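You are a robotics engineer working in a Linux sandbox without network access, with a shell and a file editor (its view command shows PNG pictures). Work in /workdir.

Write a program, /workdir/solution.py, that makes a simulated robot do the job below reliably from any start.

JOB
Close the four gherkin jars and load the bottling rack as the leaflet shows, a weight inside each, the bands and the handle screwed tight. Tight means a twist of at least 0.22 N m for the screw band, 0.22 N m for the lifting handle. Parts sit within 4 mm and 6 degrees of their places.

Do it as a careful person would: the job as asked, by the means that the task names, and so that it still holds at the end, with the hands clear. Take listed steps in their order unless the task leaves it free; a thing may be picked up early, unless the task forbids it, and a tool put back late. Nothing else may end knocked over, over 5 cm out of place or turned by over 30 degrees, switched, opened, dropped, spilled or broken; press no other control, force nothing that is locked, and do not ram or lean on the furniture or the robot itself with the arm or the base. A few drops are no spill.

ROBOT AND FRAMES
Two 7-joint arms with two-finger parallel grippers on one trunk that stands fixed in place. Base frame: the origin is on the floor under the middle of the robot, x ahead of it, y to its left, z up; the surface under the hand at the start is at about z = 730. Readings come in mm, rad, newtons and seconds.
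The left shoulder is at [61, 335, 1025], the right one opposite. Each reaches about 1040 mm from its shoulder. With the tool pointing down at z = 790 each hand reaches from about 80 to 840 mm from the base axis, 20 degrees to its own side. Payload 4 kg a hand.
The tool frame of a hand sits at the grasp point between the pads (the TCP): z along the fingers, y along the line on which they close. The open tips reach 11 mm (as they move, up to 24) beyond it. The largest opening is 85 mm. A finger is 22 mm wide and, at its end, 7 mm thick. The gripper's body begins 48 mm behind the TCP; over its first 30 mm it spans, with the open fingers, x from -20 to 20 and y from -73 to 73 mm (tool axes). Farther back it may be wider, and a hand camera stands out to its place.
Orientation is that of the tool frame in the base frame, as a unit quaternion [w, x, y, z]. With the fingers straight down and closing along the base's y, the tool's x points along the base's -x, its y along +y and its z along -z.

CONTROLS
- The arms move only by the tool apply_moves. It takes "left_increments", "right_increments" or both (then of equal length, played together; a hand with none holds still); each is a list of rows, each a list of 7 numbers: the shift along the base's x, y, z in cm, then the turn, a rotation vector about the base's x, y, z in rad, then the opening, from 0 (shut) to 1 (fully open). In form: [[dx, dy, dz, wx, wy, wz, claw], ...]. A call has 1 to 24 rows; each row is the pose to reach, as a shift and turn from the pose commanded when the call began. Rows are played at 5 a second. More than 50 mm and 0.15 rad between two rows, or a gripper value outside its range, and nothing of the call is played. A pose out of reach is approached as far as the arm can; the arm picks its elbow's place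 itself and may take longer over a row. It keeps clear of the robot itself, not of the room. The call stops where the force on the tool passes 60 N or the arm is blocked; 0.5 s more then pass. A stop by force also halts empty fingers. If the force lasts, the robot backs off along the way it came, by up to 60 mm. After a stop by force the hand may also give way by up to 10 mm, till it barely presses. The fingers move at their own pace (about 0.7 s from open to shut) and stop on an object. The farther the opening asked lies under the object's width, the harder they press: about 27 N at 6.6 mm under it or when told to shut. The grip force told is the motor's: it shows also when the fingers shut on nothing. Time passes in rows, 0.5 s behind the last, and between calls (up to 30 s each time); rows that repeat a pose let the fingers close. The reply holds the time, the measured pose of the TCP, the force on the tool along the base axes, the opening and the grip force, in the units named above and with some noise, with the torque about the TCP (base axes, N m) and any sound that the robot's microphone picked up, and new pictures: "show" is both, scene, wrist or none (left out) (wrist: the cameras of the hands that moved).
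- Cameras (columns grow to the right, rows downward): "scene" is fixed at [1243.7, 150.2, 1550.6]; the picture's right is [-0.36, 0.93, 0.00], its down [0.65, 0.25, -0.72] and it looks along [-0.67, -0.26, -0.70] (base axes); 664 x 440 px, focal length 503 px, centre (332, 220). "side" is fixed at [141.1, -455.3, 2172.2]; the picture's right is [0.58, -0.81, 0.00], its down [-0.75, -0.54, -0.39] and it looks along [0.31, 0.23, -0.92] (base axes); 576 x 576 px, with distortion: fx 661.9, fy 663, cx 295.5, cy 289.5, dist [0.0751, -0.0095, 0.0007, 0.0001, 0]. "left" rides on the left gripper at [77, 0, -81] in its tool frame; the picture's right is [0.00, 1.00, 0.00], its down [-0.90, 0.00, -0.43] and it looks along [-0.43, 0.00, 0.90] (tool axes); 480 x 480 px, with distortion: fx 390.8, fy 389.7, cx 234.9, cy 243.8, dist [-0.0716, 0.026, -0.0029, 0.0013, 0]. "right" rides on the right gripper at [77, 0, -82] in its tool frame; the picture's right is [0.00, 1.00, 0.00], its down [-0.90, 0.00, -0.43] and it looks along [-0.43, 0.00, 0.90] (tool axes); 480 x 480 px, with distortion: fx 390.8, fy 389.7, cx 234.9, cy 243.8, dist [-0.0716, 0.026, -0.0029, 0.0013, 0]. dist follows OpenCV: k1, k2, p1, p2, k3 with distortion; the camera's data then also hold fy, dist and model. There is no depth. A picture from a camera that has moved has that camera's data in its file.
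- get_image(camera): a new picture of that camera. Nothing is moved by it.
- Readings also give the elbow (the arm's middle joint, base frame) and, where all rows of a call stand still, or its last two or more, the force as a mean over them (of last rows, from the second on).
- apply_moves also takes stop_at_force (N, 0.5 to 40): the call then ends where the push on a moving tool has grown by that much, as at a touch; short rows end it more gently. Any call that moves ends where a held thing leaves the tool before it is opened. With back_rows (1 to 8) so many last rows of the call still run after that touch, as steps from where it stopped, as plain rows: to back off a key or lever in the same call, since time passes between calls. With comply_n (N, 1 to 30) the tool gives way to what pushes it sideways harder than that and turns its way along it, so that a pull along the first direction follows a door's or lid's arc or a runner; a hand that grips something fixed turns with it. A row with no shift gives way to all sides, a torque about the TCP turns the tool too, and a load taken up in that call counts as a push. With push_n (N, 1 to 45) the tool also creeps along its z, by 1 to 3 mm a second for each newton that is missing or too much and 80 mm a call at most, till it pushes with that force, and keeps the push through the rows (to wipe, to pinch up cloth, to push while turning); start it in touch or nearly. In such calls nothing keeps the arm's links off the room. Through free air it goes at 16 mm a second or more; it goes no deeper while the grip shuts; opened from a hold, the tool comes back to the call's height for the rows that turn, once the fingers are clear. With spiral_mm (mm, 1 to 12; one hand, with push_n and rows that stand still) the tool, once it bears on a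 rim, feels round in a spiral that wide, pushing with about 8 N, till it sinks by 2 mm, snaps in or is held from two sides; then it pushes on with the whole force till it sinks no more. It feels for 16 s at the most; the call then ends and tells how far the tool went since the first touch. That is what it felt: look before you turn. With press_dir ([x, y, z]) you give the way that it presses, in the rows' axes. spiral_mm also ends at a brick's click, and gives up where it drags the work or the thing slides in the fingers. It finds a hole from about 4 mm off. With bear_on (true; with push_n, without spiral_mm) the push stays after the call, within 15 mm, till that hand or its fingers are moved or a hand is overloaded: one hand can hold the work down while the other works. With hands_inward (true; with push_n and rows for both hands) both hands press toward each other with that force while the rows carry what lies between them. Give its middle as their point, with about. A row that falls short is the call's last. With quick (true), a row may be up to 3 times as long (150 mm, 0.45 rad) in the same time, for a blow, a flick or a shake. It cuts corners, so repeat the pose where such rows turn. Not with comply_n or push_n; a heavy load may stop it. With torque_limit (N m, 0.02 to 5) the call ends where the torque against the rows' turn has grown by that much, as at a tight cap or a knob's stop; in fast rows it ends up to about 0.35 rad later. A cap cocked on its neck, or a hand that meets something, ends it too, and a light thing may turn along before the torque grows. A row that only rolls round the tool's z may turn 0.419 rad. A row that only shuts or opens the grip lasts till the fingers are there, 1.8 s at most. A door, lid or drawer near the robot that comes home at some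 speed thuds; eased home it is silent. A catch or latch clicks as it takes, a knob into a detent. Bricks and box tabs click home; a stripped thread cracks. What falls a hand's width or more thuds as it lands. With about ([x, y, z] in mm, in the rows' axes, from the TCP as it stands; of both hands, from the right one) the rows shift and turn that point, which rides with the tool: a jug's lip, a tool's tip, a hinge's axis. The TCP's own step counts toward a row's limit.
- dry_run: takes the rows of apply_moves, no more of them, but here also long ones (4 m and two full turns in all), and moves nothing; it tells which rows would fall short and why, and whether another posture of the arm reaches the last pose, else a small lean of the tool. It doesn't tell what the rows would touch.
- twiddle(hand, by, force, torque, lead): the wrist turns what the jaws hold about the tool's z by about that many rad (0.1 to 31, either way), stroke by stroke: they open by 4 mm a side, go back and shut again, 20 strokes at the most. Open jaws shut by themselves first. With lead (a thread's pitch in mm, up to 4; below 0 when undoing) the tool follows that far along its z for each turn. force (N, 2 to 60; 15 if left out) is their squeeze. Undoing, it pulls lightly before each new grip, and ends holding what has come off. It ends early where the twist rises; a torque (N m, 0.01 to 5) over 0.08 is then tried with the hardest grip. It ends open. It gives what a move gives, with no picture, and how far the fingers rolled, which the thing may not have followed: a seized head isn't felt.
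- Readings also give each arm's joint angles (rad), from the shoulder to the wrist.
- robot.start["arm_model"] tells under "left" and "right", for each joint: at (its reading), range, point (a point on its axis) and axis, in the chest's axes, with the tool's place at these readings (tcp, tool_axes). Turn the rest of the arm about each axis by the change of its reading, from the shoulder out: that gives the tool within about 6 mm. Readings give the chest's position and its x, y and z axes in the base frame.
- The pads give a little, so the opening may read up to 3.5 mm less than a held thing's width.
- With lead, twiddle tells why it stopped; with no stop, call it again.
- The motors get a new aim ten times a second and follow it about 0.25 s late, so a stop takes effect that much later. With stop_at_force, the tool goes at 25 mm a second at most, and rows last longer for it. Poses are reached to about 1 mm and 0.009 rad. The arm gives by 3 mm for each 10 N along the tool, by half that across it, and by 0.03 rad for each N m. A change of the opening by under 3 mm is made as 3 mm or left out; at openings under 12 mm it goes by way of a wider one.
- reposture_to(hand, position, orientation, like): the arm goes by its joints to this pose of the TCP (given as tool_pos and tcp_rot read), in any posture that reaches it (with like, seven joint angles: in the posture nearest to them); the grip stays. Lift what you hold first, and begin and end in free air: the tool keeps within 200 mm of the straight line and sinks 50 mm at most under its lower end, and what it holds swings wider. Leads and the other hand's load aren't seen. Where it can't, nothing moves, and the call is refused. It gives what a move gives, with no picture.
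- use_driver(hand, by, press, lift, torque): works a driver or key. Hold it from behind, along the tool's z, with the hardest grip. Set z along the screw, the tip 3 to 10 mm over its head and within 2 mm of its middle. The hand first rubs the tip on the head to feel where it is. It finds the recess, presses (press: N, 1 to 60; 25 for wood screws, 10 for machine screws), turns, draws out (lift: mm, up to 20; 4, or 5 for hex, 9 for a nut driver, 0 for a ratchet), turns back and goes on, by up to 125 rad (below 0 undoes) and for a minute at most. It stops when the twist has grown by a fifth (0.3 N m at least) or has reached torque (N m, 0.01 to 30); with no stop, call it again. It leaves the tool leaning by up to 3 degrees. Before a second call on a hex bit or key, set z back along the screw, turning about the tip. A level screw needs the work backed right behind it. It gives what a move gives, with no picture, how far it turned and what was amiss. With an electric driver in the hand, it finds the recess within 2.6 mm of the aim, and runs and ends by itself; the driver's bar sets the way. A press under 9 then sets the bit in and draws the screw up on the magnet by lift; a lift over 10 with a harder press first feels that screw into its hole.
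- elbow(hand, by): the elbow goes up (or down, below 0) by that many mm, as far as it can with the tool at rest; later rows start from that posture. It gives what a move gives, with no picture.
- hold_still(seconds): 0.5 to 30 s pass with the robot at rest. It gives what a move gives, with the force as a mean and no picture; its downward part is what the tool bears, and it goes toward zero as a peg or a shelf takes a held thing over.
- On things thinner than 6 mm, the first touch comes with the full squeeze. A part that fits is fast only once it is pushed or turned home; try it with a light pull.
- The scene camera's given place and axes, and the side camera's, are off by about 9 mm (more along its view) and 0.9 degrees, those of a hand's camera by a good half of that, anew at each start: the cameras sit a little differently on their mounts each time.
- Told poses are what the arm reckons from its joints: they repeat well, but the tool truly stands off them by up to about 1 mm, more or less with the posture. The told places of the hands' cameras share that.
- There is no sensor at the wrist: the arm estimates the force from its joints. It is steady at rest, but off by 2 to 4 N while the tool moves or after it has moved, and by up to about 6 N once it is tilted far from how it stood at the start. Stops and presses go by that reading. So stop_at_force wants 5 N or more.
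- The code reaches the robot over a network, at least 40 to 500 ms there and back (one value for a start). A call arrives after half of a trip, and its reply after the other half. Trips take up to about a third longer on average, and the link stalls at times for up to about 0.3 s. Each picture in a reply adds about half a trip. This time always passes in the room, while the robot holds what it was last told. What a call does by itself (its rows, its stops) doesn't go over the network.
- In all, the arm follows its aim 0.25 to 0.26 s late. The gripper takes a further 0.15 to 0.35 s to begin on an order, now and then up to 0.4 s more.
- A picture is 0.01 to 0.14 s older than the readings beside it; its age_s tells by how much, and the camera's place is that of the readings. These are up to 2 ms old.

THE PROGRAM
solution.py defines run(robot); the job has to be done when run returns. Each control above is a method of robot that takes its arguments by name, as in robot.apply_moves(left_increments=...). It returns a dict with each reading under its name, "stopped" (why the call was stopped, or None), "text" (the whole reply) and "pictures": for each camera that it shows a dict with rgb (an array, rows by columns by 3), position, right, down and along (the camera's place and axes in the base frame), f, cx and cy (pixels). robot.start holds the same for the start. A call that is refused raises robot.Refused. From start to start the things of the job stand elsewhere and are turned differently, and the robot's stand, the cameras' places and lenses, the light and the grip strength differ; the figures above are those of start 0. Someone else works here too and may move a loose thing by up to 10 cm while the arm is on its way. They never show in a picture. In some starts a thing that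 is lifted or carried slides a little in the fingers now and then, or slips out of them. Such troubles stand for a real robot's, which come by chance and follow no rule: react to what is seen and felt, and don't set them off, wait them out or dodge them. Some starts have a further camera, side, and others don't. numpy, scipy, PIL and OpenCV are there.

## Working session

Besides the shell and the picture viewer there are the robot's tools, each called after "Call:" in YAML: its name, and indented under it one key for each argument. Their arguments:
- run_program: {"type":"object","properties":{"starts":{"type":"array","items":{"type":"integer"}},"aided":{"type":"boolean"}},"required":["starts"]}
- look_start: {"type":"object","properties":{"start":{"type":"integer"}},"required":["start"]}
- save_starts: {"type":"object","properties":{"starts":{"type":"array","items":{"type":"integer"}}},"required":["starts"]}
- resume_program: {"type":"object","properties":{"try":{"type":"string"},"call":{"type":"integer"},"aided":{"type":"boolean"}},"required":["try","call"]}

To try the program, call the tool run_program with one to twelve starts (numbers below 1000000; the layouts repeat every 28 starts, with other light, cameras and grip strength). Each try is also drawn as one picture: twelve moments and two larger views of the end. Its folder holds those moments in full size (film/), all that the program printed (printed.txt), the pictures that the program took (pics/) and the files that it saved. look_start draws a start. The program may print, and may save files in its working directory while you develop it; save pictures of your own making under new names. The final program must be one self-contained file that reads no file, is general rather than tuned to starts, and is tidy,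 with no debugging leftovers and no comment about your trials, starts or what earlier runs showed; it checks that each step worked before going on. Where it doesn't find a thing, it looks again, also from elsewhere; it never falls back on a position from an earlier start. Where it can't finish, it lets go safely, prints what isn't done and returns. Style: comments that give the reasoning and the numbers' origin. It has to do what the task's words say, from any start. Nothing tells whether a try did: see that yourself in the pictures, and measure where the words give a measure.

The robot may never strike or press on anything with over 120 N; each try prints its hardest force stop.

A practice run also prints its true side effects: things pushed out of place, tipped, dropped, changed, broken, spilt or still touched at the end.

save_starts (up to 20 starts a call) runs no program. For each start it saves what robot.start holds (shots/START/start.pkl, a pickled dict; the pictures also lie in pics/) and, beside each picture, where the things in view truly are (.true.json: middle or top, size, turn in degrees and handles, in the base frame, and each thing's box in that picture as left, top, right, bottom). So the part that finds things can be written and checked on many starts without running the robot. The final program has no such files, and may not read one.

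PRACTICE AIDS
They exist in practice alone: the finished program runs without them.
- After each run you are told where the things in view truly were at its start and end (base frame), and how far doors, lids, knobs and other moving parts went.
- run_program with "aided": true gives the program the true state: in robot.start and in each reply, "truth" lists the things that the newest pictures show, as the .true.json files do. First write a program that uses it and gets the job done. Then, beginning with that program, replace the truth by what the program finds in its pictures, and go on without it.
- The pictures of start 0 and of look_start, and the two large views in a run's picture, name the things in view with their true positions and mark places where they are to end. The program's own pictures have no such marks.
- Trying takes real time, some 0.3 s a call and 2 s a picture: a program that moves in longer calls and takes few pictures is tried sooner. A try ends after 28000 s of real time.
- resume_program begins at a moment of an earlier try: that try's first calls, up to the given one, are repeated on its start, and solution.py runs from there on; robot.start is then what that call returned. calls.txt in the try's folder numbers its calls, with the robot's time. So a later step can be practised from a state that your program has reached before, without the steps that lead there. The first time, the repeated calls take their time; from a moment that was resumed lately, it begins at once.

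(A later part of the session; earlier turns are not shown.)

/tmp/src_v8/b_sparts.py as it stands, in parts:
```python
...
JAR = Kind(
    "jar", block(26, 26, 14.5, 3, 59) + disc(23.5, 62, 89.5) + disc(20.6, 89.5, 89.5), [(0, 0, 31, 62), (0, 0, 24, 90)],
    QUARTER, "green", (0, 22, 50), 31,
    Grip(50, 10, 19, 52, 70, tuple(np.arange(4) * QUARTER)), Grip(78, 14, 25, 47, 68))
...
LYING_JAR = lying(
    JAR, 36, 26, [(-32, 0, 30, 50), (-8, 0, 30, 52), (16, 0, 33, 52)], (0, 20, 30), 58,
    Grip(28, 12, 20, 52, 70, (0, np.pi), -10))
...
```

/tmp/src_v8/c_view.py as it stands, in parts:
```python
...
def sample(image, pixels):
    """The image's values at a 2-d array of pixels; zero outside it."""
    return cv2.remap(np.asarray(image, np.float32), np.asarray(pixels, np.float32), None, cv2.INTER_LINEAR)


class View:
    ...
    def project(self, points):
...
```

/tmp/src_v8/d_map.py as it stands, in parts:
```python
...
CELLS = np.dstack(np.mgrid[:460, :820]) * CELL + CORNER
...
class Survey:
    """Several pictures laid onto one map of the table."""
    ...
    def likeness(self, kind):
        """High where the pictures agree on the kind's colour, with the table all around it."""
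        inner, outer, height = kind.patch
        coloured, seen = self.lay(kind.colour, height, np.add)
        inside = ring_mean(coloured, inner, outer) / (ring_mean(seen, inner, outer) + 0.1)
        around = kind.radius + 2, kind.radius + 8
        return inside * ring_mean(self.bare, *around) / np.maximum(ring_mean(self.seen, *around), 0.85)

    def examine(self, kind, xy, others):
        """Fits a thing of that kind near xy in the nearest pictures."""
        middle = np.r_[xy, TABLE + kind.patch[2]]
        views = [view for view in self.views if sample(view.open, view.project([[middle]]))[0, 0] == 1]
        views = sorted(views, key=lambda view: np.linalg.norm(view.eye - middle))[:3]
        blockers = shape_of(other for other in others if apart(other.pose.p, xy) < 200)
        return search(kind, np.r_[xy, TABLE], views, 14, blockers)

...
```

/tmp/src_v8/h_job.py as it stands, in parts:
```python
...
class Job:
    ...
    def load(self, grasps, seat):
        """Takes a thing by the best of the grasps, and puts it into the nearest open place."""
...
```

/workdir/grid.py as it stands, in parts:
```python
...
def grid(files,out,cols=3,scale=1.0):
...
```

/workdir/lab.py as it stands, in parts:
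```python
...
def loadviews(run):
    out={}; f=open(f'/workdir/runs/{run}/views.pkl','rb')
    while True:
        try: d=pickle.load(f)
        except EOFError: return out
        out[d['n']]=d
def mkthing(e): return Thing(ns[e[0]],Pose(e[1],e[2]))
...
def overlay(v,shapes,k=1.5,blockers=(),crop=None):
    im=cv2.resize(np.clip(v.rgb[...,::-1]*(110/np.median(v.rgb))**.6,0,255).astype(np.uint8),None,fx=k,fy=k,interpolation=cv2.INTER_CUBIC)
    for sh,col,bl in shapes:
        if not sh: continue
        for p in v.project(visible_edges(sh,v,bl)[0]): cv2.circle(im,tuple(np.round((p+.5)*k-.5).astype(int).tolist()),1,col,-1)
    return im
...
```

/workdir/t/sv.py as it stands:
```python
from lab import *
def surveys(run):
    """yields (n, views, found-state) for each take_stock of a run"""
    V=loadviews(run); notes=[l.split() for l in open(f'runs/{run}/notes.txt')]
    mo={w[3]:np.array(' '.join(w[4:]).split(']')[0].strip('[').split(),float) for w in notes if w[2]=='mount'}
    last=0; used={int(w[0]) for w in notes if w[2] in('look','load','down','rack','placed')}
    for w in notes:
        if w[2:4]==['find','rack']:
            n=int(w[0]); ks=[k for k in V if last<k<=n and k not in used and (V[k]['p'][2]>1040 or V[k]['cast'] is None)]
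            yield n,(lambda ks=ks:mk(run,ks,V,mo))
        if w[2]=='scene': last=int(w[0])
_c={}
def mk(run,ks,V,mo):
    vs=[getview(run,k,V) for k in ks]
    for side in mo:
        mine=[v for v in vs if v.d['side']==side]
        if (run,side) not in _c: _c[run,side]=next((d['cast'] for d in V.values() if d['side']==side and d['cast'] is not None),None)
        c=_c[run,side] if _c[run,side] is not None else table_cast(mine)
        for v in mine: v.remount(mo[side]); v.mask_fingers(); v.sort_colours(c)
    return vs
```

Call:
run_program:
  starts: [3018,3030,3031,3021,3048,3013,3039]

```text
start 3018: the program ran to its end; ended at 800 s after 246 calls; force stops 0; side effects: none; picture: runs/036_start3018/film.png
truly, at the start (base frame, mm): bottling rack middle [610.0, -50.0, 799.0], turned -90.0 degrees; square gherkin jar middle [466.0, 53.0, 775.0], turned -153.0 degrees; pickle weight middle [550.0, 156.0, 740.0], turned 38.0 degrees; glass lid middle [419.0, -80.0, 736.0], turned -161.0 degrees; square gherkin jar middle [788.0, 353.0, 775.0], turned 161.0 degrees; pickle weight middle [391.0, 88.0, 740.0], turned 72.0 degrees; glass lid middle [443.0, 168.0, 736.0], turned 90.0 degrees; square gherkin jar middle [413.0, 296.0, 775.0], turned -24.0 degrees; pickle weight middle [575.0, 90.0, 740.0], turned 174.0 degrees; glass lid middle [758.0, 479.0, 736.0], turned 80.0 degrees; square gherkin jar middle [607.0, 299.0, 775.0], turned 147.0 degrees; pickle weight middle [872.0, 83.0, 740.0], turned -108.0 degrees; glass lid middle [500.0, 461.0, 736.0], turned 78.0 degrees; hold-down ring middle [477.0, -331.0, 739.0], turned 103.0 degrees; screw band middle [717.0, -240.0, 741.0], turned 157.0 degrees; screw band middle [687.0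, -341.0, 741.0], turned 21.0 degrees
truly, at the end (base frame, mm): bottling rack middle [550.0, -30.0, 799.0], turned -92.0 degrees; square gherkin jar middle [398.0, 21.0, 756.0], turned 29.0 degrees; pickle weight middle [550.0, 156.0, 740.0], turned 38.0 degrees; glass lid middle [419.0, -80.0, 736.0], turned -161.0 degrees; square gherkin jar middle [595.0, -79.0, 782.0], turned 178.0 degrees; pickle weight middle [391.0, 88.0, 740.0], turned 72.0 degrees; glass lid middle [443.0, 168.0, 736.0], turned 90.0 degrees; square gherkin jar middle [506.0, 18.0, 782.0], turned -1.0 degrees; pickle weight middle [640.0, 120.0, 740.0], turned 174.0 degrees; glass lid middle [758.0, 479.0, 736.0], turned 80.0 degrees; square gherkin jar middle [600.0, 14.0, 782.0], turned 88.0 degrees; pickle weight middle [872.0, 83.0, 740.0], turned -108.0 degrees; glass lid middle [500.0, 461.0, 736.0], turned 78.0 degrees; hold-down ring middle [477.0, -331.0, 739.0], turned 103.0 degrees; screw band middle [717.0, -240.0, 741.0], turned 157.0 degrees; screw band middle [687.0, -341.0, 741.0], turned 21.0 degrees
Setback: the jar has slipped
Setback: no jar is found
Setback: no jar is found
Setback: no jar is found
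Setback: no jar is found
Setback: no jar is found
Not done: 1 x jar, 4 x weight, 4 x lid, 4 x band, 1 x ring, 1 x handle

start 3030: the program ran to its end; ended at 1029 s after 351 calls; force stops 0; side effects: none; picture: runs/036_start3030/film.png
truly, at the start (base frame, mm): bottling rack middle [629.0, 1.0, 799.0], turned -166.0 degrees; square gherkin jar middle [557.0, 220.0, 775.0], turned -149.0 degrees; pickle weight middle [804.0, 168.0, 740.0], turned 73.0 degrees; glass lid middle [462.0, 260.0, 736.0], turned -179.0 degrees; square gherkin jar middle [700.0, 230.0, 775.0], turned -3.0 degrees; pickle weight middle [481.0, 345.0, 740.0], turned -8.0 degrees; glass lid middle [635.0, 355.0, 736.0], turned -91.0 degrees; square gherkin jar middle [821.0, 428.0, 775.0], turned 129.0 degrees; pickle weight middle [784.0, 326.0, 740.0], turned 76.0 degrees; glass lid middle [505.0, 420.0, 736.0], turned 151.0 degrees; square gherkin jar middle [720.0, 496.0, 775.0], turned -56.0 degrees; pickle weight middle [580.0, 483.0, 740.0], turned -69.0 degrees; glass lid middle [704.0, 350.0, 736.0], turned -175.0 degrees; hold-down ring middle [667.0, -520.0, 739.0], turned -43.0 degrees; screw band middle [800.0, 66.0, 741.0], turned 102.0 degrees; screw band middle [495.0, -296.0, 741.0], turned -87.0 degrees
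truly, at the end (base frame, mm): bottling rack middle [570.0, 0.0, 799.0], turned -165.0 degrees; square gherkin jar middle [514.0, 34.0, 782.0], turned -166.0 degrees; pickle weight middle [537.0, -57.0, 809.0], turned 110.0 degrees; glass lid middle [514.0, 33.0, 827.0], turned 156.0 degrees; square gherkin jar middle [604.0, 58.0, 782.0], turned -75.0 degrees; pickle weight middle [514.0, 33.0, 809.0], turned -45.0 degrees; glass lid middle [629.0, -34.0, 827.0], turned -64.0 degrees; square gherkin jar middle [537.0, -57.0, 782.0], turned 105.0 degrees; pickle weight middle [628.0, -34.0, 809.0], turned 164.0 degrees; glass lid middle [604.0, 59.0, 827.0], turned 50.0 degrees; square gherkin jar middle [628.0, -34.0, 782.0], turned -75.0 degrees; pickle weight middle [604.0, 59.0, 809.0], turned -166.0 degrees; glass lid middle [536.0, -57.0, 827.0], turned -143.0 degrees; hold-down ring middle [571.0, 0.0, 845.0], turned 15.0 degrees; screw band middle [514.0, 33.0, 824.0], turned -109.0 degrees; screw band middle [628.0, -34.0, 824.0], turned 147.0 degrees
The band is tight after 1.6 turns: 0.69 N m.
The band is tight after 1.5 turns: 0.73 N m.
The band is tight after 1.6 turns: 0.74 N m.
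The band is tight after 1.6 turns: 0.69 N m.
The handle is tight after 4.1 turns: 0.53 N m.
The rack is loaded, with the bands and the handle tight.

start 3031: the program ran to its end; ended at 998 s after 377 calls; force stops 0; side effects: none; picture: runs/036_start3031/film.png
truly, at the start (base frame, mm): bottling rack middle [773.0, 89.0, 799.0], turned 11.0 degrees; square gherkin jar middle [648.0, 267.0, 775.0], turned -165.0 degrees; pickle weight middle [628.0, 36.0, 740.0], turned 18.0 degrees; glass lid middle [388.0, -219.0, 736.0], turned 83.0 degrees; square gherkin jar middle [488.0, 55.0, 775.0], turned -63.0 degrees; pickle weight middle [479.0, 244.0, 740.0], turned 32.0 degrees; glass lid middle [425.0, 477.0, 736.0], turned 146.0 degrees; square gherkin jar middle [847.0, 269.0, 775.0], turned 164.0 degrees; pickle weight middle [678.0, 455.0, 740.0], turned -165.0 degrees; glass lid middle [496.0, 321.0, 736.0], turned 51.0 degrees; square gherkin jar middle [582.0, 533.0, 775.0], turned -141.0 degrees; pickle weight middle [484.0, 137.0, 740.0], turned 172.0 degrees; glass lid middle [781.0, 411.0, 736.0], turned -90.0 degrees; hold-down ring middle [482.0, -361.0, 739.0], turned -179.0 degrees; screw band middle [559.0, -196.0, 741.0], turned -179.0 degrees; screw band middle [663.0, -101.0, 741.0], turned -49.0 degrees
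truly, at the end (base frame, mm): bottling rack middle [550.0, 20.0, 799.0], turned 7.0 degrees; square gherkin jar middle [602.0, -20.0, 782.0], turned -173.0 degrees; pickle weight middle [509.0, -33.0, 809.0], turned 62.0 degrees; glass lid middle [509.0, -33.0, 827.0], turned 165.0 degrees; square gherkin jar middle [498.0, 61.0, 782.0], turned -83.0 degrees; pickle weight middle [497.0, 61.0, 809.0], turned 11.0 degrees; glass lid middle [498.0, 61.0, 827.0], turned 89.0 degrees; square gherkin jar middle [510.0, -33.0, 782.0], turned -173.0 degrees; pickle weight middle [591.0, 73.0, 809.0], turned 91.0 degrees; glass lid middle [592.0, 73.0, 827.0], turned -44.0 degrees; square gherkin jar middle [591.0, 73.0, 782.0], turned 98.0 degrees; pickle weight middle [603.0, -19.0, 809.0], turned 113.0 degrees; glass lid middle [602.0, -21.0, 827.0], turned -82.0 degrees; hold-down ring middle [551.0, 20.0, 845.0], turned -173.0 degrees; screw band middle [510.0, -33.0, 824.0], turned 16.0 degrees; screw band middle [498.0, 61.0, 824.0], turned 172.0 degrees
The band is tight after 1.5 turns: 0.61 N m.
The band is tight after 1.6 turns: 0.60 N m.
The band is tight after 1.6 turns: 0.69 N m.
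The band is tight after 1.6 turns: 0.64 N m.
The handle is tight after 4.0 turns: 0.66 N m.
The rack is loaded, with the bands and the handle tight.

start 3021: the program ran to its end; ended at 1182 s after 431 calls; force stops 0; side effects: none; picture: runs/036_start3021/film.png
truly, at the start (base frame, mm): bottling rack middle [596.0, -166.0, 799.0], turned -94.0 degrees; square gherkin jar middle [663.0, 8.0, 775.0], turned -151.0 degrees; pickle weight middle [448.0, -63.0, 740.0], turned -158.0 degrees; glass lid middle [424.0, -248.0, 736.0], turned 25.0 degrees; square gherkin jar middle [759.0, 55.0, 775.0], turned 76.0 degrees; pickle weight middle [402.0, 228.0, 740.0], turned 85.0 degrees; glass lid middle [557.0, 110.0, 736.0], turned -162.0 degrees; square gherkin jar middle [818.0, -161.0, 775.0], turned 58.0 degrees; pickle weight middle [407.0, 135.0, 740.0], turned -3.0 degrees; glass lid middle [629.0, 151.0, 736.0], turned 1.0 degrees; square gherkin jar middle [824.0, 274.0, 775.0], turned 148.0 degrees; pickle weight middle [542.0, 193.0, 740.0], turned -90.0 degrees; glass lid middle [469.0, 103.0, 736.0], turned 90.0 degrees; hold-down ring middle [477.0, -544.0, 739.0], turned -128.0 degrees; screw band middle [516.0, -339.0, 741.0], turned 36.0 degrees; screw band middle [608.0, -369.0, 741.0], turned -84.0 degrees
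truly, at the end (base frame, mm): bottling rack middle [489.0, -118.0, 799.0], turned -93.0 degrees; square gherkin jar middle [539.0, -74.0, 782.0], turned 177.0 degrees; pickle weight middle [437.0, -163.0, 809.0], turned -135.0 degrees; glass lid middle [438.0, -163.0, 827.0], turned 128.0 degrees; square gherkin jar middle [445.0, -68.0, 782.0], turned 87.0 degrees; pickle weight middle [539.0, -74.0, 809.0], turned -57.0 degrees; glass lid middle [534.0, -168.0, 827.0], turned -170.0 degrees; square gherkin jar middle [439.0, -163.0, 782.0], turned -3.0 degrees; pickle weight middle [444.0, -68.0, 809.0], turned -71.0 degrees; glass lid middle [539.0, -73.0, 827.0], turned -98.0 degrees; square gherkin jar middle [534.0, -168.0, 782.0], turned 177.0 degrees; pickle weight middle [534.0, -170.0, 809.0], turned -13.0 degrees; glass lid middle [446.0, -69.0, 827.0], turned 69.0 degrees; hold-down ring middle [489.0, -118.0, 845.0], turned -93.0 degrees; screw band middle [534.0, -168.0, 824.0], turned -143.0 degrees; screw band middle [439.0, -163.0, 824.0], turned 113.0 degrees
Setback: the fingers didn't get hold of the rack
The band is tight after 1.6 turns: 0.84 N m.
The band is tight after 1.6 turns: 0.69 N m.
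The band is tight after 1.5 turns: 0.62 N m.
The band is tight after 1.6 turns: 0.58 N m.
Setback: there is no free way for the hand
Setback: there is no free way for the hand
The handle is tight after 4.0 turns: 0.52 N m.
The rack is loaded, with the bands and the handle tight.

start 3048: the program ran to its end; ended at 919 s after 361 calls; force stops 0; side effects: none; picture: runs/036_start3048/film.png
truly, at the start (base frame, mm): bottling rack middle [588.0, -8.0, 799.0], turned -11.0 degrees; square gherkin jar middle [751.0, 162.0, 775.0], turned 10.0 degrees; pickle weight middle [537.0, 433.0, 740.0], turned -124.0 degrees; glass lid middle [667.0, 158.0, 736.0], turned -143.0 degrees; square gherkin jar middle [548.0, 539.0, 775.0], turned -42.0 degrees; pickle weight middle [623.0, 285.0, 740.0], turned -128.0 degrees; glass lid middle [549.0, 208.0, 736.0], turned 4.0 degrees; square gherkin jar middle [612.0, 442.0, 775.0], turned 84.0 degrees; pickle weight middle [502.0, 331.0, 740.0], turned -98.0 degrees; glass lid middle [425.0, 181.0, 736.0], turned -111.0 degrees; square gherkin jar middle [790.0, 257.0, 775.0], turned -127.0 degrees; pickle weight middle [749.0, 409.0, 740.0], turned -160.0 degrees; glass lid middle [394.0, 341.0, 736.0], turned -161.0 degrees; hold-down ring middle [494.0, -384.0, 739.0], turned -173.0 degrees; screw band middle [473.0, -233.0, 741.0], turned -109.0 degrees; screw band middle [569.0, -194.0, 741.0], turned -70.0 degrees
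truly, at the end (base frame, mm): bottling rack middle [588.0, -8.0, 799.0], turned -11.0 degrees; square gherkin jar middle [625.0, -64.0, 782.0], turned 79.0 degrees; pickle weight middle [645.0, 30.0, 809.0], turned 110.0 degrees; glass lid middle [624.0, -64.0, 827.0], turned -56.0 degrees; square gherkin jar middle [552.0, 46.0, 782.0], turned -101.0 degrees; pickle weight middle [532.0, -45.0, 809.0], turned -119.0 degrees; glass lid middle [645.0, 30.0, 827.0], turned -97.0 degrees; square gherkin jar middle [644.0, 29.0, 782.0], turned -10.0 degrees; pickle weight middle [551.0, 45.0, 809.0], turned -130.0 degrees; glass lid middle [532.0, -46.0, 827.0], turned -80.0 degrees; square gherkin jar middle [532.0, -46.0, 782.0], turned -100.0 degrees; pickle weight middle [625.0, -64.0, 809.0], turned -93.0 degrees; glass lid middle [552.0, 47.0, 827.0], turned 170.0 degrees; hold-down ring middle [589.0, -8.0, 845.0], turned 169.0 degrees; screw band middle [532.0, -46.0, 824.0], turned 123.0 degrees; screw band middle [625.0, -64.0, 824.0], turned 87.0 degrees
The band is tight after 1.6 turns: 0.67 N m.
The band is tight after 1.6 turns: 0.70 N m.
The band is tight after 1.5 turns: 0.70 N m.
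The band is tight after 1.5 turns: 0.70 N m.
The handle is tight after 4.0 turns: 0.55 N m.
The rack is loaded, with the bands and the handle tight.

start 3013: the program ran to its end; ended at 1062 s after 406 calls; force stops 0; side effects: none; picture: runs/036_start3013/film.png
truly, at the start (base frame, mm): bottling rack middle [820.0, 32.0, 799.0], turned -147.0 degrees; square gherkin jar middle [759.0, 260.0, 775.0], turned 4.0 degrees; pickle weight middle [622.0, -91.0, 740.0], turned -111.0 degrees; glass lid middle [565.0, 131.0, 736.0], turned 148.0 degrees; square gherkin jar middle [495.0, 248.0, 775.0], turned 1.0 degrees; pickle weight middle [495.0, 98.0, 740.0], turned -6.0 degrees; glass lid middle [674.0, 207.0, 736.0], turned -123.0 degrees; square gherkin jar middle [614.0, 529.0, 775.0], turned -155.0 degrees; pickle weight middle [533.0, 378.0, 740.0], turned -167.0 degrees; glass lid middle [786.0, 394.0, 736.0], turned -2.0 degrees; square gherkin jar middle [661.0, 387.0, 775.0], turned -138.0 degrees; pickle weight middle [557.0, 28.0, 740.0], turned 86.0 degrees; glass lid middle [523.0, 458.0, 736.0], turned -14.0 degrees; hold-down ring middle [531.0, -371.0, 739.0], turned -66.0 degrees; screw band middle [640.0, 32.0, 741.0], turned 146.0 degrees; screw band middle [731.0, -267.0, 741.0], turned -47.0 degrees
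truly, at the end (base frame, mm): bottling rack middle [600.0, -1.0, 799.0], turned -157.0 degrees; square gherkin jar middle [576.0, -63.0, 782.0], turned 24.0 degrees; pickle weight middle [662.0, -28.0, 809.0], turned 6.0 degrees; glass lid middle [662.0, -25.0, 827.0], turned 157.0 degrees; square gherkin jar middle [539.0, 24.0, 782.0], turned 23.0 degrees; pickle weight middle [578.0, -62.0, 809.0], turned 81.0 degrees; glass lid middle [538.0, 24.0, 827.0], turned -117.0 degrees; square gherkin jar middle [626.0, 60.0, 782.0], turned 113.0 degrees; pickle weight middle [626.0, 61.0, 809.0], turned 105.0 degrees; glass lid middle [576.0, -62.0, 827.0], turned 37.0 degrees; square gherkin jar middle [662.0, -26.0, 782.0], turned -157.0 degrees; pickle weight middle [538.0, 24.0, 809.0], turned 79.0 degrees; glass lid middle [626.0, 60.0, 827.0], turned -112.0 degrees; hold-down ring middle [600.0, 0.0, 845.0], turned -67.0 degrees; screw band middle [626.0, 60.0, 824.0], turned -156.0 degrees; screw band middle [539.0, 24.0, 824.0], turned 120.0 degrees
The band is tight after 1.6 turns: 0.68 N m.
The band is tight after 1.5 turns: 0.53 N m.
The band is tight after 1.6 turns: 0.64 N m.
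The band is tight after 1.5 turns: 0.60 N m.
The handle is tight after 4.1 turns: 0.59 N m.
The rack is loaded, with the bands and the handle tight.

start 3039: the program ran to its end; ended at 1035 s after 379 calls; force stops 0; side effects: none; picture: runs/036_start3039/film.png
truly, at the start (base frame, mm): bottling rack middle [614.0, -41.0, 799.0], turned -89.0 degrees; square gherkin jar middle [755.0, 25.0, 775.0], turned 84.0 degrees; pickle weight middle [837.0, -13.0, 740.0], turned -61.0 degrees; glass lid middle [512.0, 368.0, 736.0], turned 60.0 degrees; square gherkin jar middle [869.0, 279.0, 775.0], turned 64.0 degrees; pickle weight middle [667.0, 268.0, 740.0], turned -151.0 degrees; glass lid middle [438.0, -37.0, 736.0], turned -87.0 degrees; square gherkin jar middle [610.0, 428.0, 775.0], turned 23.0 degrees; pickle weight middle [430.0, 328.0, 740.0], turned 116.0 degrees; glass lid middle [501.0, 491.0, 736.0], turned -120.0 degrees; square gherkin jar middle [577.0, 213.0, 775.0], turned -83.0 degrees; pickle weight middle [413.0, 118.0, 740.0], turned 61.0 degrees; glass lid middle [435.0, 235.0, 736.0], turned 78.0 degrees; hold-down ring middle [503.0, -484.0, 739.0], turned 132.0 degrees; screw band middle [440.0, -143.0, 741.0], turned 88.0 degrees; screw band middle [657.0, -248.0, 741.0], turned 75.0 degrees
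truly, at the end (base frame, mm): bottling rack middle [571.0, 0.0, 799.0], turned -89.0 degrees; square gherkin jar middle [619.0, -47.0, 782.0], turned 92.0 degrees; pickle weight middle [618.0, -47.0, 809.0], turned -1.0 degrees; glass lid middle [618.0, 47.0, 827.0], turned -41.0 degrees; square gherkin jar middle [525.0, -48.0, 782.0], turned 92.0 degrees; pickle weight middle [617.0, 46.0, 809.0], turned 129.0 degrees; glass lid middle [619.0, -46.0, 827.0], turned -34.0 degrees; square gherkin jar middle [522.0, 46.0, 782.0], turned 2.0 degrees; pickle weight middle [524.0, 47.0, 809.0], turned 86.0 degrees; glass lid middle [524.0, -48.0, 827.0], turned -115.0 degrees; square gherkin jar middle [618.0, 47.0, 782.0], turned -178.0 degrees; pickle weight middle [525.0, -49.0, 809.0], turned 120.0 degrees; glass lid middle [523.0, 47.0, 827.0], turned 57.0 degrees; hold-down ring middle [571.0, 0.0, 845.0], turned -179.0 degrees; screw band middle [525.0, -48.0, 824.0], turned -34.0 degrees; screw band middle [522.0, 46.0, 824.0], turned 175.0 degrees
Setback: the jar is no longer where it was
The band is tight after 1.5 turns: 0.67 N m.
The band is tight after 1.5 turns: 0.65 N m.
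The band is tight after 1.5 turns: 0.51 N m.
The band is tight after 1.5 turns: 0.49 N m.
The handle is tight after 4.0 turns: 0.52 N m.
The rack is loaded, with the bands and the handle tight.
```

```bash
cd /workdir; grep -v "find \(band\|lid\|weight\|ring\|handle\|rack\)\|elbow\|rival" runs/036_start3018/notes.txt | cut -c1-170 | sed -n '1,200p' | tail -48; n=$(grep -m1 "slipped" runs/036_start3018/notes.txt | cut -d' ' -f1); sed -n "$((n-4)),$((n+3))p" runs/036_start3018/trace.txt | sed -E 's/ q \[.*elbow \[[^]]*\]//' | cut -c1-260
```

```text
76 264 look jar left 0.53 [412.8 295.5] [-0.4  0.3] -3.5 lean 0 merit 9.9
79 275 load jar 0.48 [-0.1  0.  -0. ] 0.0 slid 0.49 [ 0.5  0.2 -1. ] False
79 275 rack 0.64 [0.57 0.31] 0.62
80 278 insert jar (-47, 47) try 0 proud 0.2
82 282 rack 0.65 [-0.12 -0.5 ] 0.25
82 282 green 0.67
82 282 placed jar 0.57 [ 0.48 -0.48] in rack [-46.2  47.2] light -0.38
83 286 look jar left 0.52 [606.7 298.5] [0.  0.7] 0.0 lean 0 merit 7.5
86 298 load jar 0.39 [-4.1  1.9  0. ] 0.0 slid 0.49 [-0.4  0.4 -6.9] True
86 298 rack 0.55 [ 0.1 -0.1] -0.41
87 301 insert jar (47, 47) try 0 proud -0.2
89 305 rack 0.59 [-0.13  0.25] 0.58
89 305 green 0.96
89 305 placed jar 0.55 [0.43 0.  ] in rack [48.  46.3] light -0.54
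90 310 look jar left 0.6 [788.  352.1] [-0.4  0.1] 1.4 lean 12 merit 6.6
96 322 down jar 0.58 [ 0.6 -1.4] 0.3
97 324 look jar left 0.54 [720.5 358.7] [-0.1  0.1] -0.8 lean 0 merit 6.7
100 336 load jar 0.43 [-0.1 -0.1  0. ] 0.0 slid 0.43 [-0.  -0.2 -0.1] False
100 336 rack 0.62 [-0.68  0.1 ] -0.5
101 339 insert jar (47, -47) try 0 proud 0.2
103 343 rack 0.61 [0.25 0.12] -0.25
103 343 green 0.65
103 343 placed jar 0.49 [ 0.09 -0.16] in rack [ 47.1 -47.1] light -0.34
103 343 HITCH no jar is found 
120 392 find jar False [0.36, 0.18, 0.15, 0.0, 0.0]
120 392 find jar True [0.33, 0.18, 0.14, 0.0, 0.0]
134 447 find jar False [0.34, 0.18, 0.17, 0.16, 0.14]
134 447 find jar True [0.33, 0.25, 0.17, 0.16, 0.14]
134 447 scene [('rack', 550, -31), ('band', 687, -342), ('band', 717, -241), ('band', 623, -481), ('band', 490, -481), ('lid', 443, 167), ('lid', 757, 479), ('lid', 419, 
134 447 HITCH no jar is found 
151 507 find jar False [0.35, 0.17, 0.0, 0.0, 0.0]
151 507 find jar True [0.31, 0.17, 0.0, 0.0, 0.0]
165 561 find jar False [0.36, 0.21, 0.14, 0.14, 0.12]
165 561 find jar True [0.34, 0.21, 0.16, 0.15, 0.14]
165 561 scene [('rack', 550, -31), ('band', 717, -241), ('band', 687, -342), ('band', 624, -481), ('band', 490, -481), ('lid', 443, 167), ('lid', 757, 479), ('lid', 419, 
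165 561 HITCH no jar is found 
182 621 find jar False [0.32, 0.23, 0.17, 0.12, 0.0]
182 621 find jar True [0.31, 0.25, 0.19, 0.17, 0.0]
196 673 find jar False [0.33, 0.21, 0.16, 0.14, 0.0]
196 673 find jar True [0.33, 0.22, 0.15, 0.14, 0.0]
196 673 scene [('rack', 550, -31), ('band', 717, -241), ('band', 687, -341), ('band', 623, -481), ('band', 491, -481), ('lid', 443, 167), ('lid', 757, 479), ('lid', 419, 
196 673 HITCH no jar is found 
213 732 find jar False [0.36, 0.19, 0.15, 0.0, 0.0]
213 732 find jar True [0.33, 0.2, 0.18, 0.0, 0.0]
227 784 find jar False [0.33, 0.2, 0.18, 0.15, 0.11]
227 784 find jar True [0.34, 0.25, 0.16, 0.15, 0.14]
227 784 scene [('rack', 550, -31), ('band', 687, -342), ('band', 717, -241), ('band', 623, -482), ('band', 490, -481), ('lid', 443, 167), ('lid', 757, 479), ('lid', 419, 
227 784 HITCH no jar is found 
25 81.5 right 14 aim [510.0, -450.0, 970.0, -3.39, 0.0] err [-0.2, -0.3, -0.3] rot 0.2 w 85.3 F [0.0, 0.3, -0.3] T -0.09   []
26 99.9 left 19 aim [466.16, 51.92, 886.61, 2.53, 0.0] err [0.4, -0.1, 0.1] rot 0.4 w 68.4 F [-0.9, -0.9, 0.6] T 0.0   []
27 104.2 left 6 aim [465.21, 52.13, 815.61, 2.53, 0.0] err [-0.4, 0.4, -0.3] rot 0.3 w 68.4 F [-0.5, -1.1, 0.0] T 0.08 {'stop_at_force': 8.0}  []
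28 106.2 left 2 aim [465.21, 52.13, 815.61, 2.53, 0.0] err [-0.2, 0.1, -0.1] rot 0.3 w 46.8 F [-0.1, -1.0, 0.1] T 0.06   []
29 107.7 left 11 aim [659.98, 140.33, 830.5, 2.53, -0.0] err [-150.0, -43.8, 39.8] rot 0.2 w 23.9 F [0.3, -1.6, -0.4] T -0.08  STOP stopped in row 5 (left hand): the held thing left the tool; the commanded pose is now the measured one []
30 108.8 left 2 aim [510.0, 96.5, 870.3, 2.53, -0.0] err [0.1, 0.2, -0.1] rot 0.0 w 32.0 F [0.3, -1.1, -1.2] T 0.06   []
31 110.2 left 4 aim [510.1, 96.7, 950.0, 2.53, -0.0] err [0.1, -0.2, 0.1] rot 0.1 w 32.0 F [-0.5, -0.4, -0.5] T 0.08   []
32 114.7 left 15 aim [510.0, 450.0, 970.0, 3.39, 0.0] err [-0.1, 0.0, -0.3] rot 0.3 w 85.3 F [-0.2, 0.0, -1.1] T -0.1   []
```

View /workdir/runs/036_start3018/film.png

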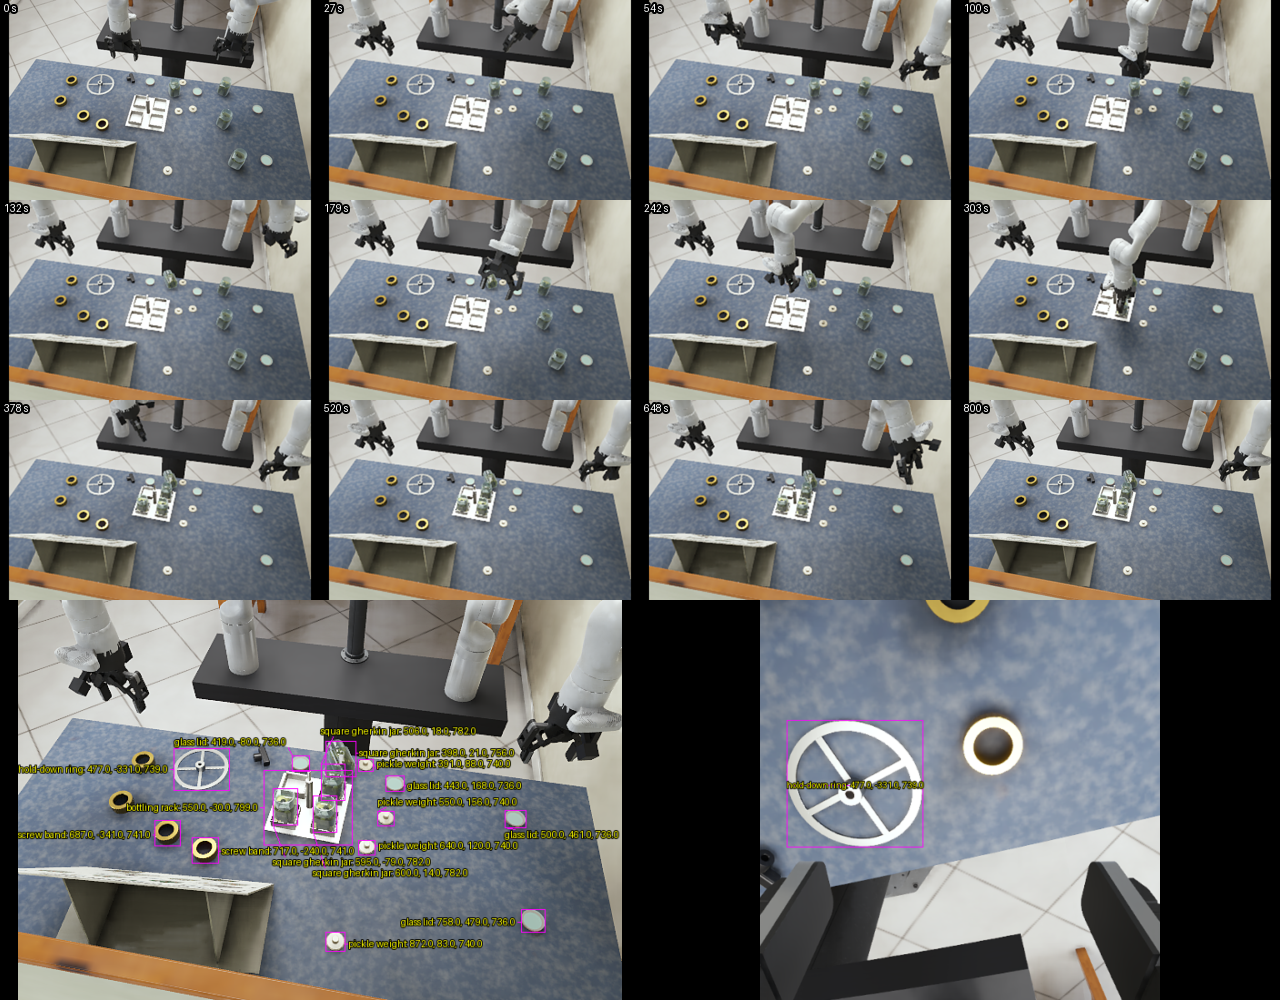

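```bash
cd /workdir; export PYTHONPATH=$PYTHONPATH:/workdir; sed -n 1,32p runs/036_start3018/notes.txt | grep -v "find \(band\|lid\|weight\|ring\|handle\|rack\)\|elbow\|rival" | cut -c1-150; cat > t/ev_lost.py <<'E'
from sv import *
import pickle
run='036_start3018'
S=list(surveys(run)); ims=[]
for i in (1,2,3,4):
    n,mkv=S[i]; vs=mkv()
    V=loadviews(run); k=len([l for l in open(f'runs/{run}/notes.txt') if l.split()[2]=='scene' and int(l.split()[0])<n])+1
    sc=pickle.load(open(f'runs/{run}/scene{k}.pkl','rb'))
    others=[mkthing(e) for e in sc['assembly'][:1]+sc['loose']]
    s=Survey(vs)
    for kind in (JAR,LYING_JAR):
        L=s.likeness(kind); m=np.linalg.norm(CELLS-(398,21),axis=2)<40; cell=np.unravel_index(np.argmax(L*m),L.shape)
        t,st=s.examine(kind,CELLS[cell],others)
        print(n,len(vs),'lying' if kind.standing else 'stand','likeness',round(float(L[cell]),2),CELLS[cell],'strength',round(float(st),2),t.pose.p[:2].round(),round(np.degrees(t.pose.yaw)))
    if i==2:
        vv=sorted([v for v in vs if sample(v.open,v.project([[[398,21,760]]]))[0,0]==1],key=lambda v:np.linalg.norm(v.eye-(398,21,760)))[:4]
        ims=[overlay(v,[(t.shape,(0,0,255),[])],1) for v in vv]
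grid.grid(ims,'/tmp/g.png',4)
E
python3 t/ev_lost.py
```

```text
4 13 flipped left [2.332, -0.536, 2.354, 1.566, 0.396, 1.211, -0.305]
15 50 mount left [ 1.    2.4   3.67  1.17 -1.21 -1.83] 0.18
25 82 mount right [-0.29  2.48  9.91 -1.7  -0.23  0.16] 0.14
25 82 find jar False [0.52, 0.51, 0.47, 0.47, 0.15, 0.14, 0.14, 0.0]
25 82 scene [('rack', 610, -51), ('band', 717, -241), ('band', 490, -480), ('band', 687, -342), ('band', 624, -481), ('lid', 443, 167), ('lid', 757, 4
26 100 look jar left 0.5 [465.2  52.1] [-0.9  0.2] 2.8 lean 0 merit 9.1
29 108 slip jar 23.9 [510.  96. 785.]
29 108 HITCH the jar has slipped 
46 156 find jar False [0.59, 0.51, 0.48, 0.32, 0.23, 0.17, 0.0, 0.0]
46 156 find jar True [0.33, 0.2, 0.17, 0.0, 0.0]
60 208 find jar False [0.58, 0.52, 0.48, 0.33, 0.21, 0.16, 0.0, 0.0]
60 208 find jar True [0.31, 0.19, 0.19, 0.15, 0.0]
46 12 stand likeness 0.6 [414.  28.] strength 0.42 [411.  26.] 40
46 12 lying likeness 0.65 [426.  30.] strength 0.4 [416.  29.] -152
60 24 stand likeness 0.63 [418.  30.] strength 0.41 [411.  25.] 34
60 24 lying likeness 0.66 [426.  30.] strength 0.39 [415.  29.] -151
120 12 stand likeness 0.66 [418.  32.] strength 0.44 [415.  22.] -5
120 12 lying likeness 0.47 [426.  32.] strength 0.49 [416.  29.] -153
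134 24 stand likeness 0.64 [420.  30.] strength 0.42 [415.  22.] -3
134 24 lying likeness 0.49 [422.  38.] strength 0.47 [407.  25.] 28
```

View /tmp/g.png

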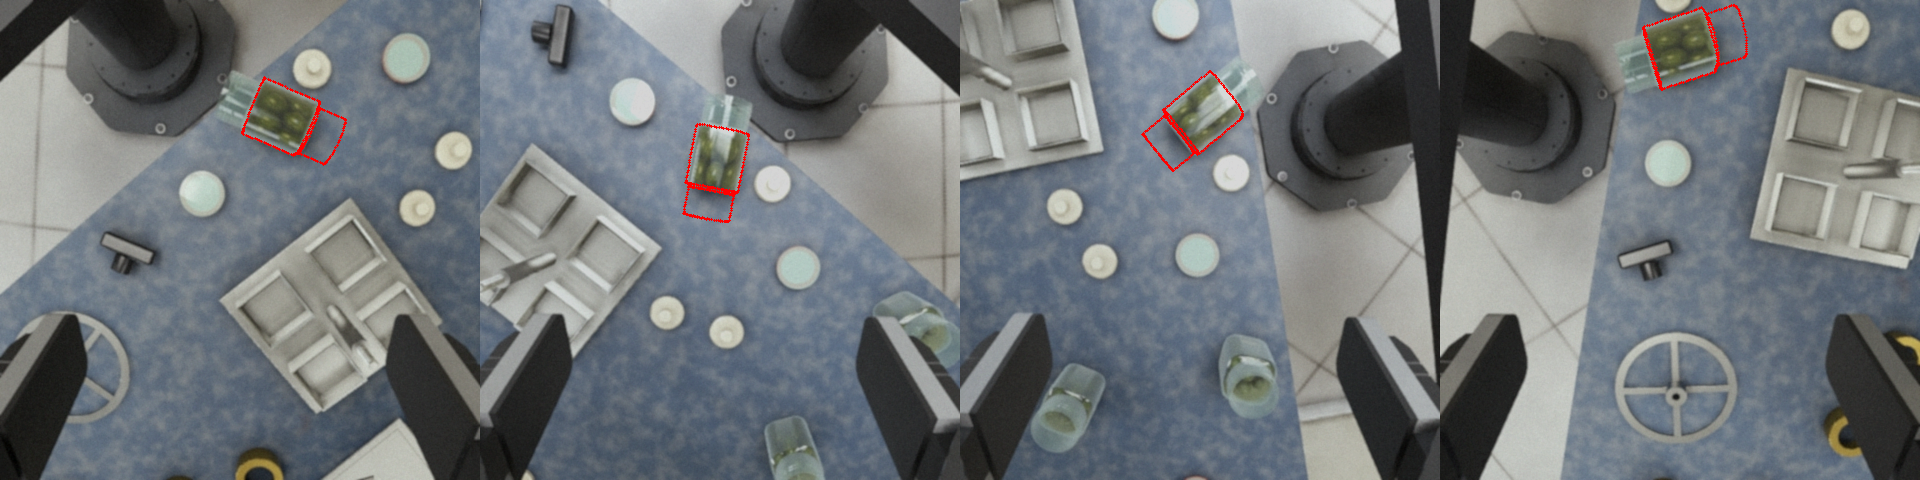

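```bash
cd /workdir; grep -v " find \|elbow\|rival\|stroke" runs/036_start3021/notes.txt | grep -B4 -A3 HITCH | cut -c1-210; for n in $(grep "HITCH" runs/036_start3021/notes.txt | cut -d' ' -f1); do sed -n "$((n-1)),$((n+1))p" runs/036_start3021/trace.txt | sed -E 's/ elbow \[[^]]*\]//' | cut -c1-230; echo; done; sed -n '/def take_stock/,/return complete/p' src/g_scene.py; sed -n '/def survey/,/self.stale = False/p' src/h_job.py; grep -n "take_stock\|Survey\|survey" t/fake.py
```

```text
30 103 down weight 0.67 [ 1.2 -0.9] 0.0
31 106 look rack right 0.72 [ 595.3 -166.5] [-0.6 -0.2] 0.0 lean 0 merit 8.3
38 124 rack 0.72 [0.73 0.29] -0.0
39 125 look rack right 0.71 [ 543.4 -133.1] [0.3 0. ] -0.2 lean 0 merit 8.7
41 132 HITCH the fingers didn't get hold of the rack 
58 182 scene [('rack', 489, -117), ('band', 608, -369), ('band', 516, -339), ('band', 633, -547), ('band', 637, -663), ('lid', 557, 110), ('lid', 469, 104), ('lid', 424, -248), ('lid', 629, 152), ('weight', 541
59 199 look jar right 0.65 [662.    8.5] [-0.3  0.1] 3.2 lean 0 merit 7.7
62 209 load jar 0.55 [0.  0.3 0. ] 0.0 slid 0.56 [ 0.1  0.4 -0.3] False
--
326 882 insert ring (0, 0) try 0 proud 0.6
328 885 rack 0.59 [-0.12 -0.12] -0.0
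328 885 green 0.01
328 885 placed ring 0.69 [ 0.09 -0.69] in rack [0.1 0.1] light -0.16
329 889 HITCH there is no free way for the hand 
346 932 scene [('rack', 489, -118), ('handle', 538, 35)] cpu 48
346 932 HITCH there is no free way for the hand 
363 980 scene [('rack', 489, -117), ('handle', 538, 35)] cpu 54
365 992 look handle right 0.61 [537.5  35.1] [-0.4  0.2] 0.9 lean 0 merit 7.5
371 1003 down handle 0.63 [-0.3 -0.2] 2.3
40 130.5 right 8 aim [543.37, -133.08, 833.45, -2.8, 0.0] err [0.1, -1.0, -0.0] rot 0.2 w 50.4 F [0.9, -1.1, 1.4] T 0.03 q [0.414, 0.717, 0.051, 1.538, -0.044, 0.885, -0.007] {'stop_at_force': 8.0}  []
41 132.4 right 2 aim [543.37, -133.08, 833.45, -2.8, 0.0] err [0.1, -1.0, 0.2] rot 0.2 w 0.0 F [1.0, -1.1, 1.6] T 0.04 q [0.414, 0.717, 0.051, 1.538, -0.044, 0.885, -0.007]   []
42 133.8 right 2 aim [543.37, -133.08, 833.45, -2.8, 0.0] err [0.1, -0.9, 0.2] rot 0.2 w 8.0 F [1.0, -1.1, 1.6] T 0.04 q [0.414, 0.717, 0.051, 1.538, -0.044, 0.885, -0.007]   []

328 884.9 right 5 aim [488.9, -118.4, 919.05, -2.81, -0.0] err [0.5, 0.2, -0.4] rot 0.5 w 40.7 F [1.1, -0.2, -0.6] T 0.02 q [0.328, 0.529, -0.19, 1.59, 0.105, 1.028, -0.213]   []
329 889.4 right 15 aim [510.0, -450.0, 970.0, -3.39, 0.0] err [-0.1, 0.2, 0.0] rot 0.5 w 85.3 F [1.7, 1.0, 0.3] T -0.07 q [-0.258, 0.433, 0.014, 1.557, -0.014, 1.147, 0.023]   []
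330 890.7 left 2 aim [510.0, 450.5, 970.3, 3.4, 0.0] err [0.1, -0.3, -0.3] rot 0.1 w 85.3 F [-1.5, 0.5, 0.5] T 0.22 q [-0.073, 0.44, 0.279, 1.557, -0.127, 1.164, 0.124]   []

345 929.5 right 5 aim [480.0, -365.0, 1070.0, -4.61, 0.44] err [0.0, 0.5, -0.1] rot 0.5 w 85.3 F [3.0, -0.3, -1.9] T -0.2 q [0.754, 0.305, 0.705, 1.58, 0.258, 1.316, -1.611]   []
346 932.2 right 10 aim [510.0, -450.0, 970.0, -3.39, 0.0] err [-0.2, 0.7, -0.9] rot 0.6 w 85.3 F [2.1, -0.6, 0.1] T 0.02 q [-0.127, 0.438, 0.206, 1.555, -0.101, 1.161, 0.099]   []
347 938.4 left 2 aim [510.1, 450.2, 969.9, 3.39, -0.0] err [0.0, -0.2, 0.2] rot 0.3 w 85.3 F [-0.9, -0.8, 0.8] T 0.19 q [0.051, 0.456, 0.475, 1.562, -0.222, 1.176, 0.215]   []

    def take_stock(self, views):
        """Finds the rack and the loose things anew. Returns whether none is missing, and no jar seems to lie."""
        survey = Survey(views)
        # A load hides many of the rack's edges, but nothing else on the table is much like it.
        racks = survey.find([RACK], 1, [], least=0.3)
        if not racks:
            raise Hitch("the rack isn't seen")
        self.rack = self.rack or racks[0]
        # The rack looks the same after a quarter turn; its load goes with the least turn.
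        yaw = self.rack.pose.yaw + wrap(racks[0].pose.yaw - self.rack.pose.yaw, QUARTER)
        self.move_assembly(Pose.level(racks[0].pose.p, yaw) @ self.rack.pose.inverse())
        self.loose, complete = [], True
        # Plain colours come first: the holes of bands and the shadows of jars are as dark as the handle.
        for seat in sorted(SEATS, key=lambda seat: [BAND, LID, WEIGHT, JAR, RING, HANDLE].index(seat.kind)):
            count = len(self.open_places(seat))
            found = survey.find(POSTURES.get(seat.kind.name, [seat.kind]), count, [self.rack, *self.loose])
            self.loose += found
            if self.doubted and self.doubted[0] is seat:
                count -= 1
                if len(found) > count:
                    self.doubted, self.turned = None, 0.0
            complete &= sum(thing.kind is not LYING_JAR for thing in found) >= count
        self.room, self.walls = survey.ground([self.rack, *self.loose])
        return complete
    def survey(self):
        """Looks over the whole table, and a second time if something is missing."""
        views = []
        for _ in range(2):
            views += [view for arm in self.arms for view in self.look_round(arm)]
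            self.rounds += 1
            if self.scene.take_stock(views):
                break
        dump(self)
        self.stale = False
30:    def survey():
37:    job.survey=survey; screw=job.screw
```

```bash
cd /workdir; export PYTHONPATH=$PYTHONPATH:/workdir; cat t/routes.py | head -30; cat t/fake.py | head -60; ls runs/036_start3021/*.pkl; sed -n 363,368p runs/036_start3021/trace.txt | cut -c1-100
```

```text
import sys; sys.path.insert(0,'t')
from fake import *
old=Scene.route; ims=[]
for k in map(int,sys.argv[1:]):
    paths=[]
    def r(s,arm,start,end,points,load,floor):
        p=old(s,arm,start,end,points,load,floor)
        if arm.load is not None and p is not None: paths.append([(tool_pose(a)@arm.held).p for a in p])
        return p
    Scene.route=r; job=test(k)
    im=drawscene(pickle.load(open(f'scenes/{k}.pkl','rb')),.7)
    for P in paths:
        for a,b in zip(P,P[1:]):
            h=np.clip((max(a[2],b[2])-745)/100,0,1); cv2.line(im,*[(int((820-q[1])*.7),int((1120-q[0])*.7)) for q in (a,b)],(int(255*(1-h)),60,int(255*h)),1)
    ims.append(im[80:620,150:1050])
grid.grid(ims,'/tmp/g.png',2,.8)
from lab import *
import time,traceback
class Fake:
    class Refused(Exception): pass
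    def __init__(s,k):
        s.start=pickle.load(open(f'/workdir/shots/{k}/start.pkl','rb')); s.st=dict(s.start); s.st['pictures']={}; s.rows=0; s.calls=0; s.w=0; s.tw=lambda:0
    def elbow(s,**k): return dict(s.st)
    def apply_moves(s,show=None,**kw):
        side='left' if 'left_increments' in kw else 'right'; rows=np.array(kw[side+'_increments']); s.rows+=len(rows); s.calls+=1
        d=np.diff(np.vstack([np.zeros(7),rows]),axis=0)
        assert len(rows)<=24 and np.linalg.norm(d[:,:3],axis=1).max()<=5.0,rows
        Rs=Rotation.from_rotvec(np.vstack([np.zeros(3),rows[:,3:6]])); assert (Rs[1:]*Rs[:-1].inv()).magnitude().max()<=0.15,rows
        r=rows[-1]; w,x,y,z=s.st[side+'_tcp_rot']
        q=(Rotation.from_rotvec(r[3:6])*Rotation.from_quat([x,y,z,w])).as_quat()
        s.st[side+'_tcp_rot']=[q[3],*q[:3]]; s.st[side+'_tool_pos']=np.array(s.st[side+'_tool_pos'])+10*r[:3]
        s.st[side+'_grip_width']=r[6]*85 or s.w
        s.st[side+'_torque']=[0,0,s.tw()]
        return dict(s.st,stopped=None,text='')
ns['settle']=lambda *a,**k:1; ns['fit']=lambda *a,**k:(Pose(),1)
class FV:
    def lightness(s,p): return 1
    def share(s,c,p): return 1
    def sort_colours(s,c): pass
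ns['search']=lambda *a:(None,0)
for _s in SEATS: object.__setattr__(_s,'press',0)
Arm.view=lambda s:FV()
def test(k,verbose=False,tweak=None):
    rb=Fake(k%28); job=Job(rb); log=[]
    d=pickle.load(open(f'/workdir/scenes/{k}.pkl','rb')); sc=job.scene
    def survey():
        if sc.rack is None:
            for a in job.arms: job.hand_over_to(a); job.park(a)
            mk=lambda e:Thing(ns[e[0]],Pose(e[1],e[2]))
            sc.rack=mk(d['assembly'][0]); sc.loose=[mk(e) for e in d['loose']]; sc.room=d['room'].astype(float); sc.walls=d['walls']
            if tweak: tweak(sc)
        job.stale=False
    job.survey=survey; screw=job.screw
    def myscrew(arm,seat):
        need=2*np.pi*(seat.lowest-seat.final)/seat.lead+1
        rb.tw=lambda:0.7*(sc.turned>need)
        try: screw(arm,seat)
        finally: rb.tw=lambda:0
    job.screw=myscrew
    take=job.take
    def mytake(g):
        rb.w=g.grip.width; log.append(f"{g.thing.kind.name[0] if g.thing.kind is not RACK else 'RACK'}{g.arm.side[0].upper()}{np.degrees(g.lean):.0f}"); return take(g)
    job.take=mytake
    sd=job.set_down
    def mysd(*a): log[-1]+='*'; sd(*a)
    job.set_down=mysd
    ns['note']=(lambda *a:print(*a)) if verbose else (lambda *a:None)
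    t0=time.time(); p0=d['assembly'][0][1]
    try: job.work(); left=sc.open_seats()
    except Exception: traceback.print_exc(); left='err'
    print(k,'LEFT' if left else 'ok',f'{time.time()-t0:.0f}s rows',rb.rows,'calls',rb.calls,p0[:2].round(),sc.rack.pose.p[:2].round(),' '.join(l for l in log if '*' in l or 'RACK' in l),flush=True)
    return job
if __name__=='__main__':
    for k in sys.argv[1:]: test(int(k))
runs/036_start3021/scene1.pkl
runs/036_start3021/scene2.pkl
runs/036_start3021/scene3.pkl
runs/036_start3021/scene4.pkl
runs/036_start3021/views.pkl
363 980.2 right 12 aim [510.0, -450.0, 970.0, -3.39, 0.0] err [0.4, 0.3, -0.3] rot 0.4 w 85.3 F [1.7
364 990.9 right 24 aim [530.29, 30.17, 819.12, -1.01, 0.0] err [0.4, 0.6, 0.3] rot 0.4 w 52.4 F [1.8
365 991.9 right 2 aim [530.29, 30.17, 819.12, -1.01, 0.0] err [0.3, 0.1, 0.3] rot 0.4 w 52.4 F [1.8,
366 995.6 right 6 aim [529.95, 30.21, 756.12, -1.0, 0.0] err [-1.1, -0.1, -0.2] rot 0.1 w 52.4 F [0.
367 997.7 right 2 aim [529.95, 30.21, 756.12, -1.0, 0.0] err [-0.6, 0.4, 0.7] rot 0.1 w 36.4 F [0.3,
368 999.1 right 4 aim [511.77, 55.62, 771.78, -1.01, -0.0] err [0.0, -0.0, 0.3] rot 0.3 w 36.4 F [0.
```

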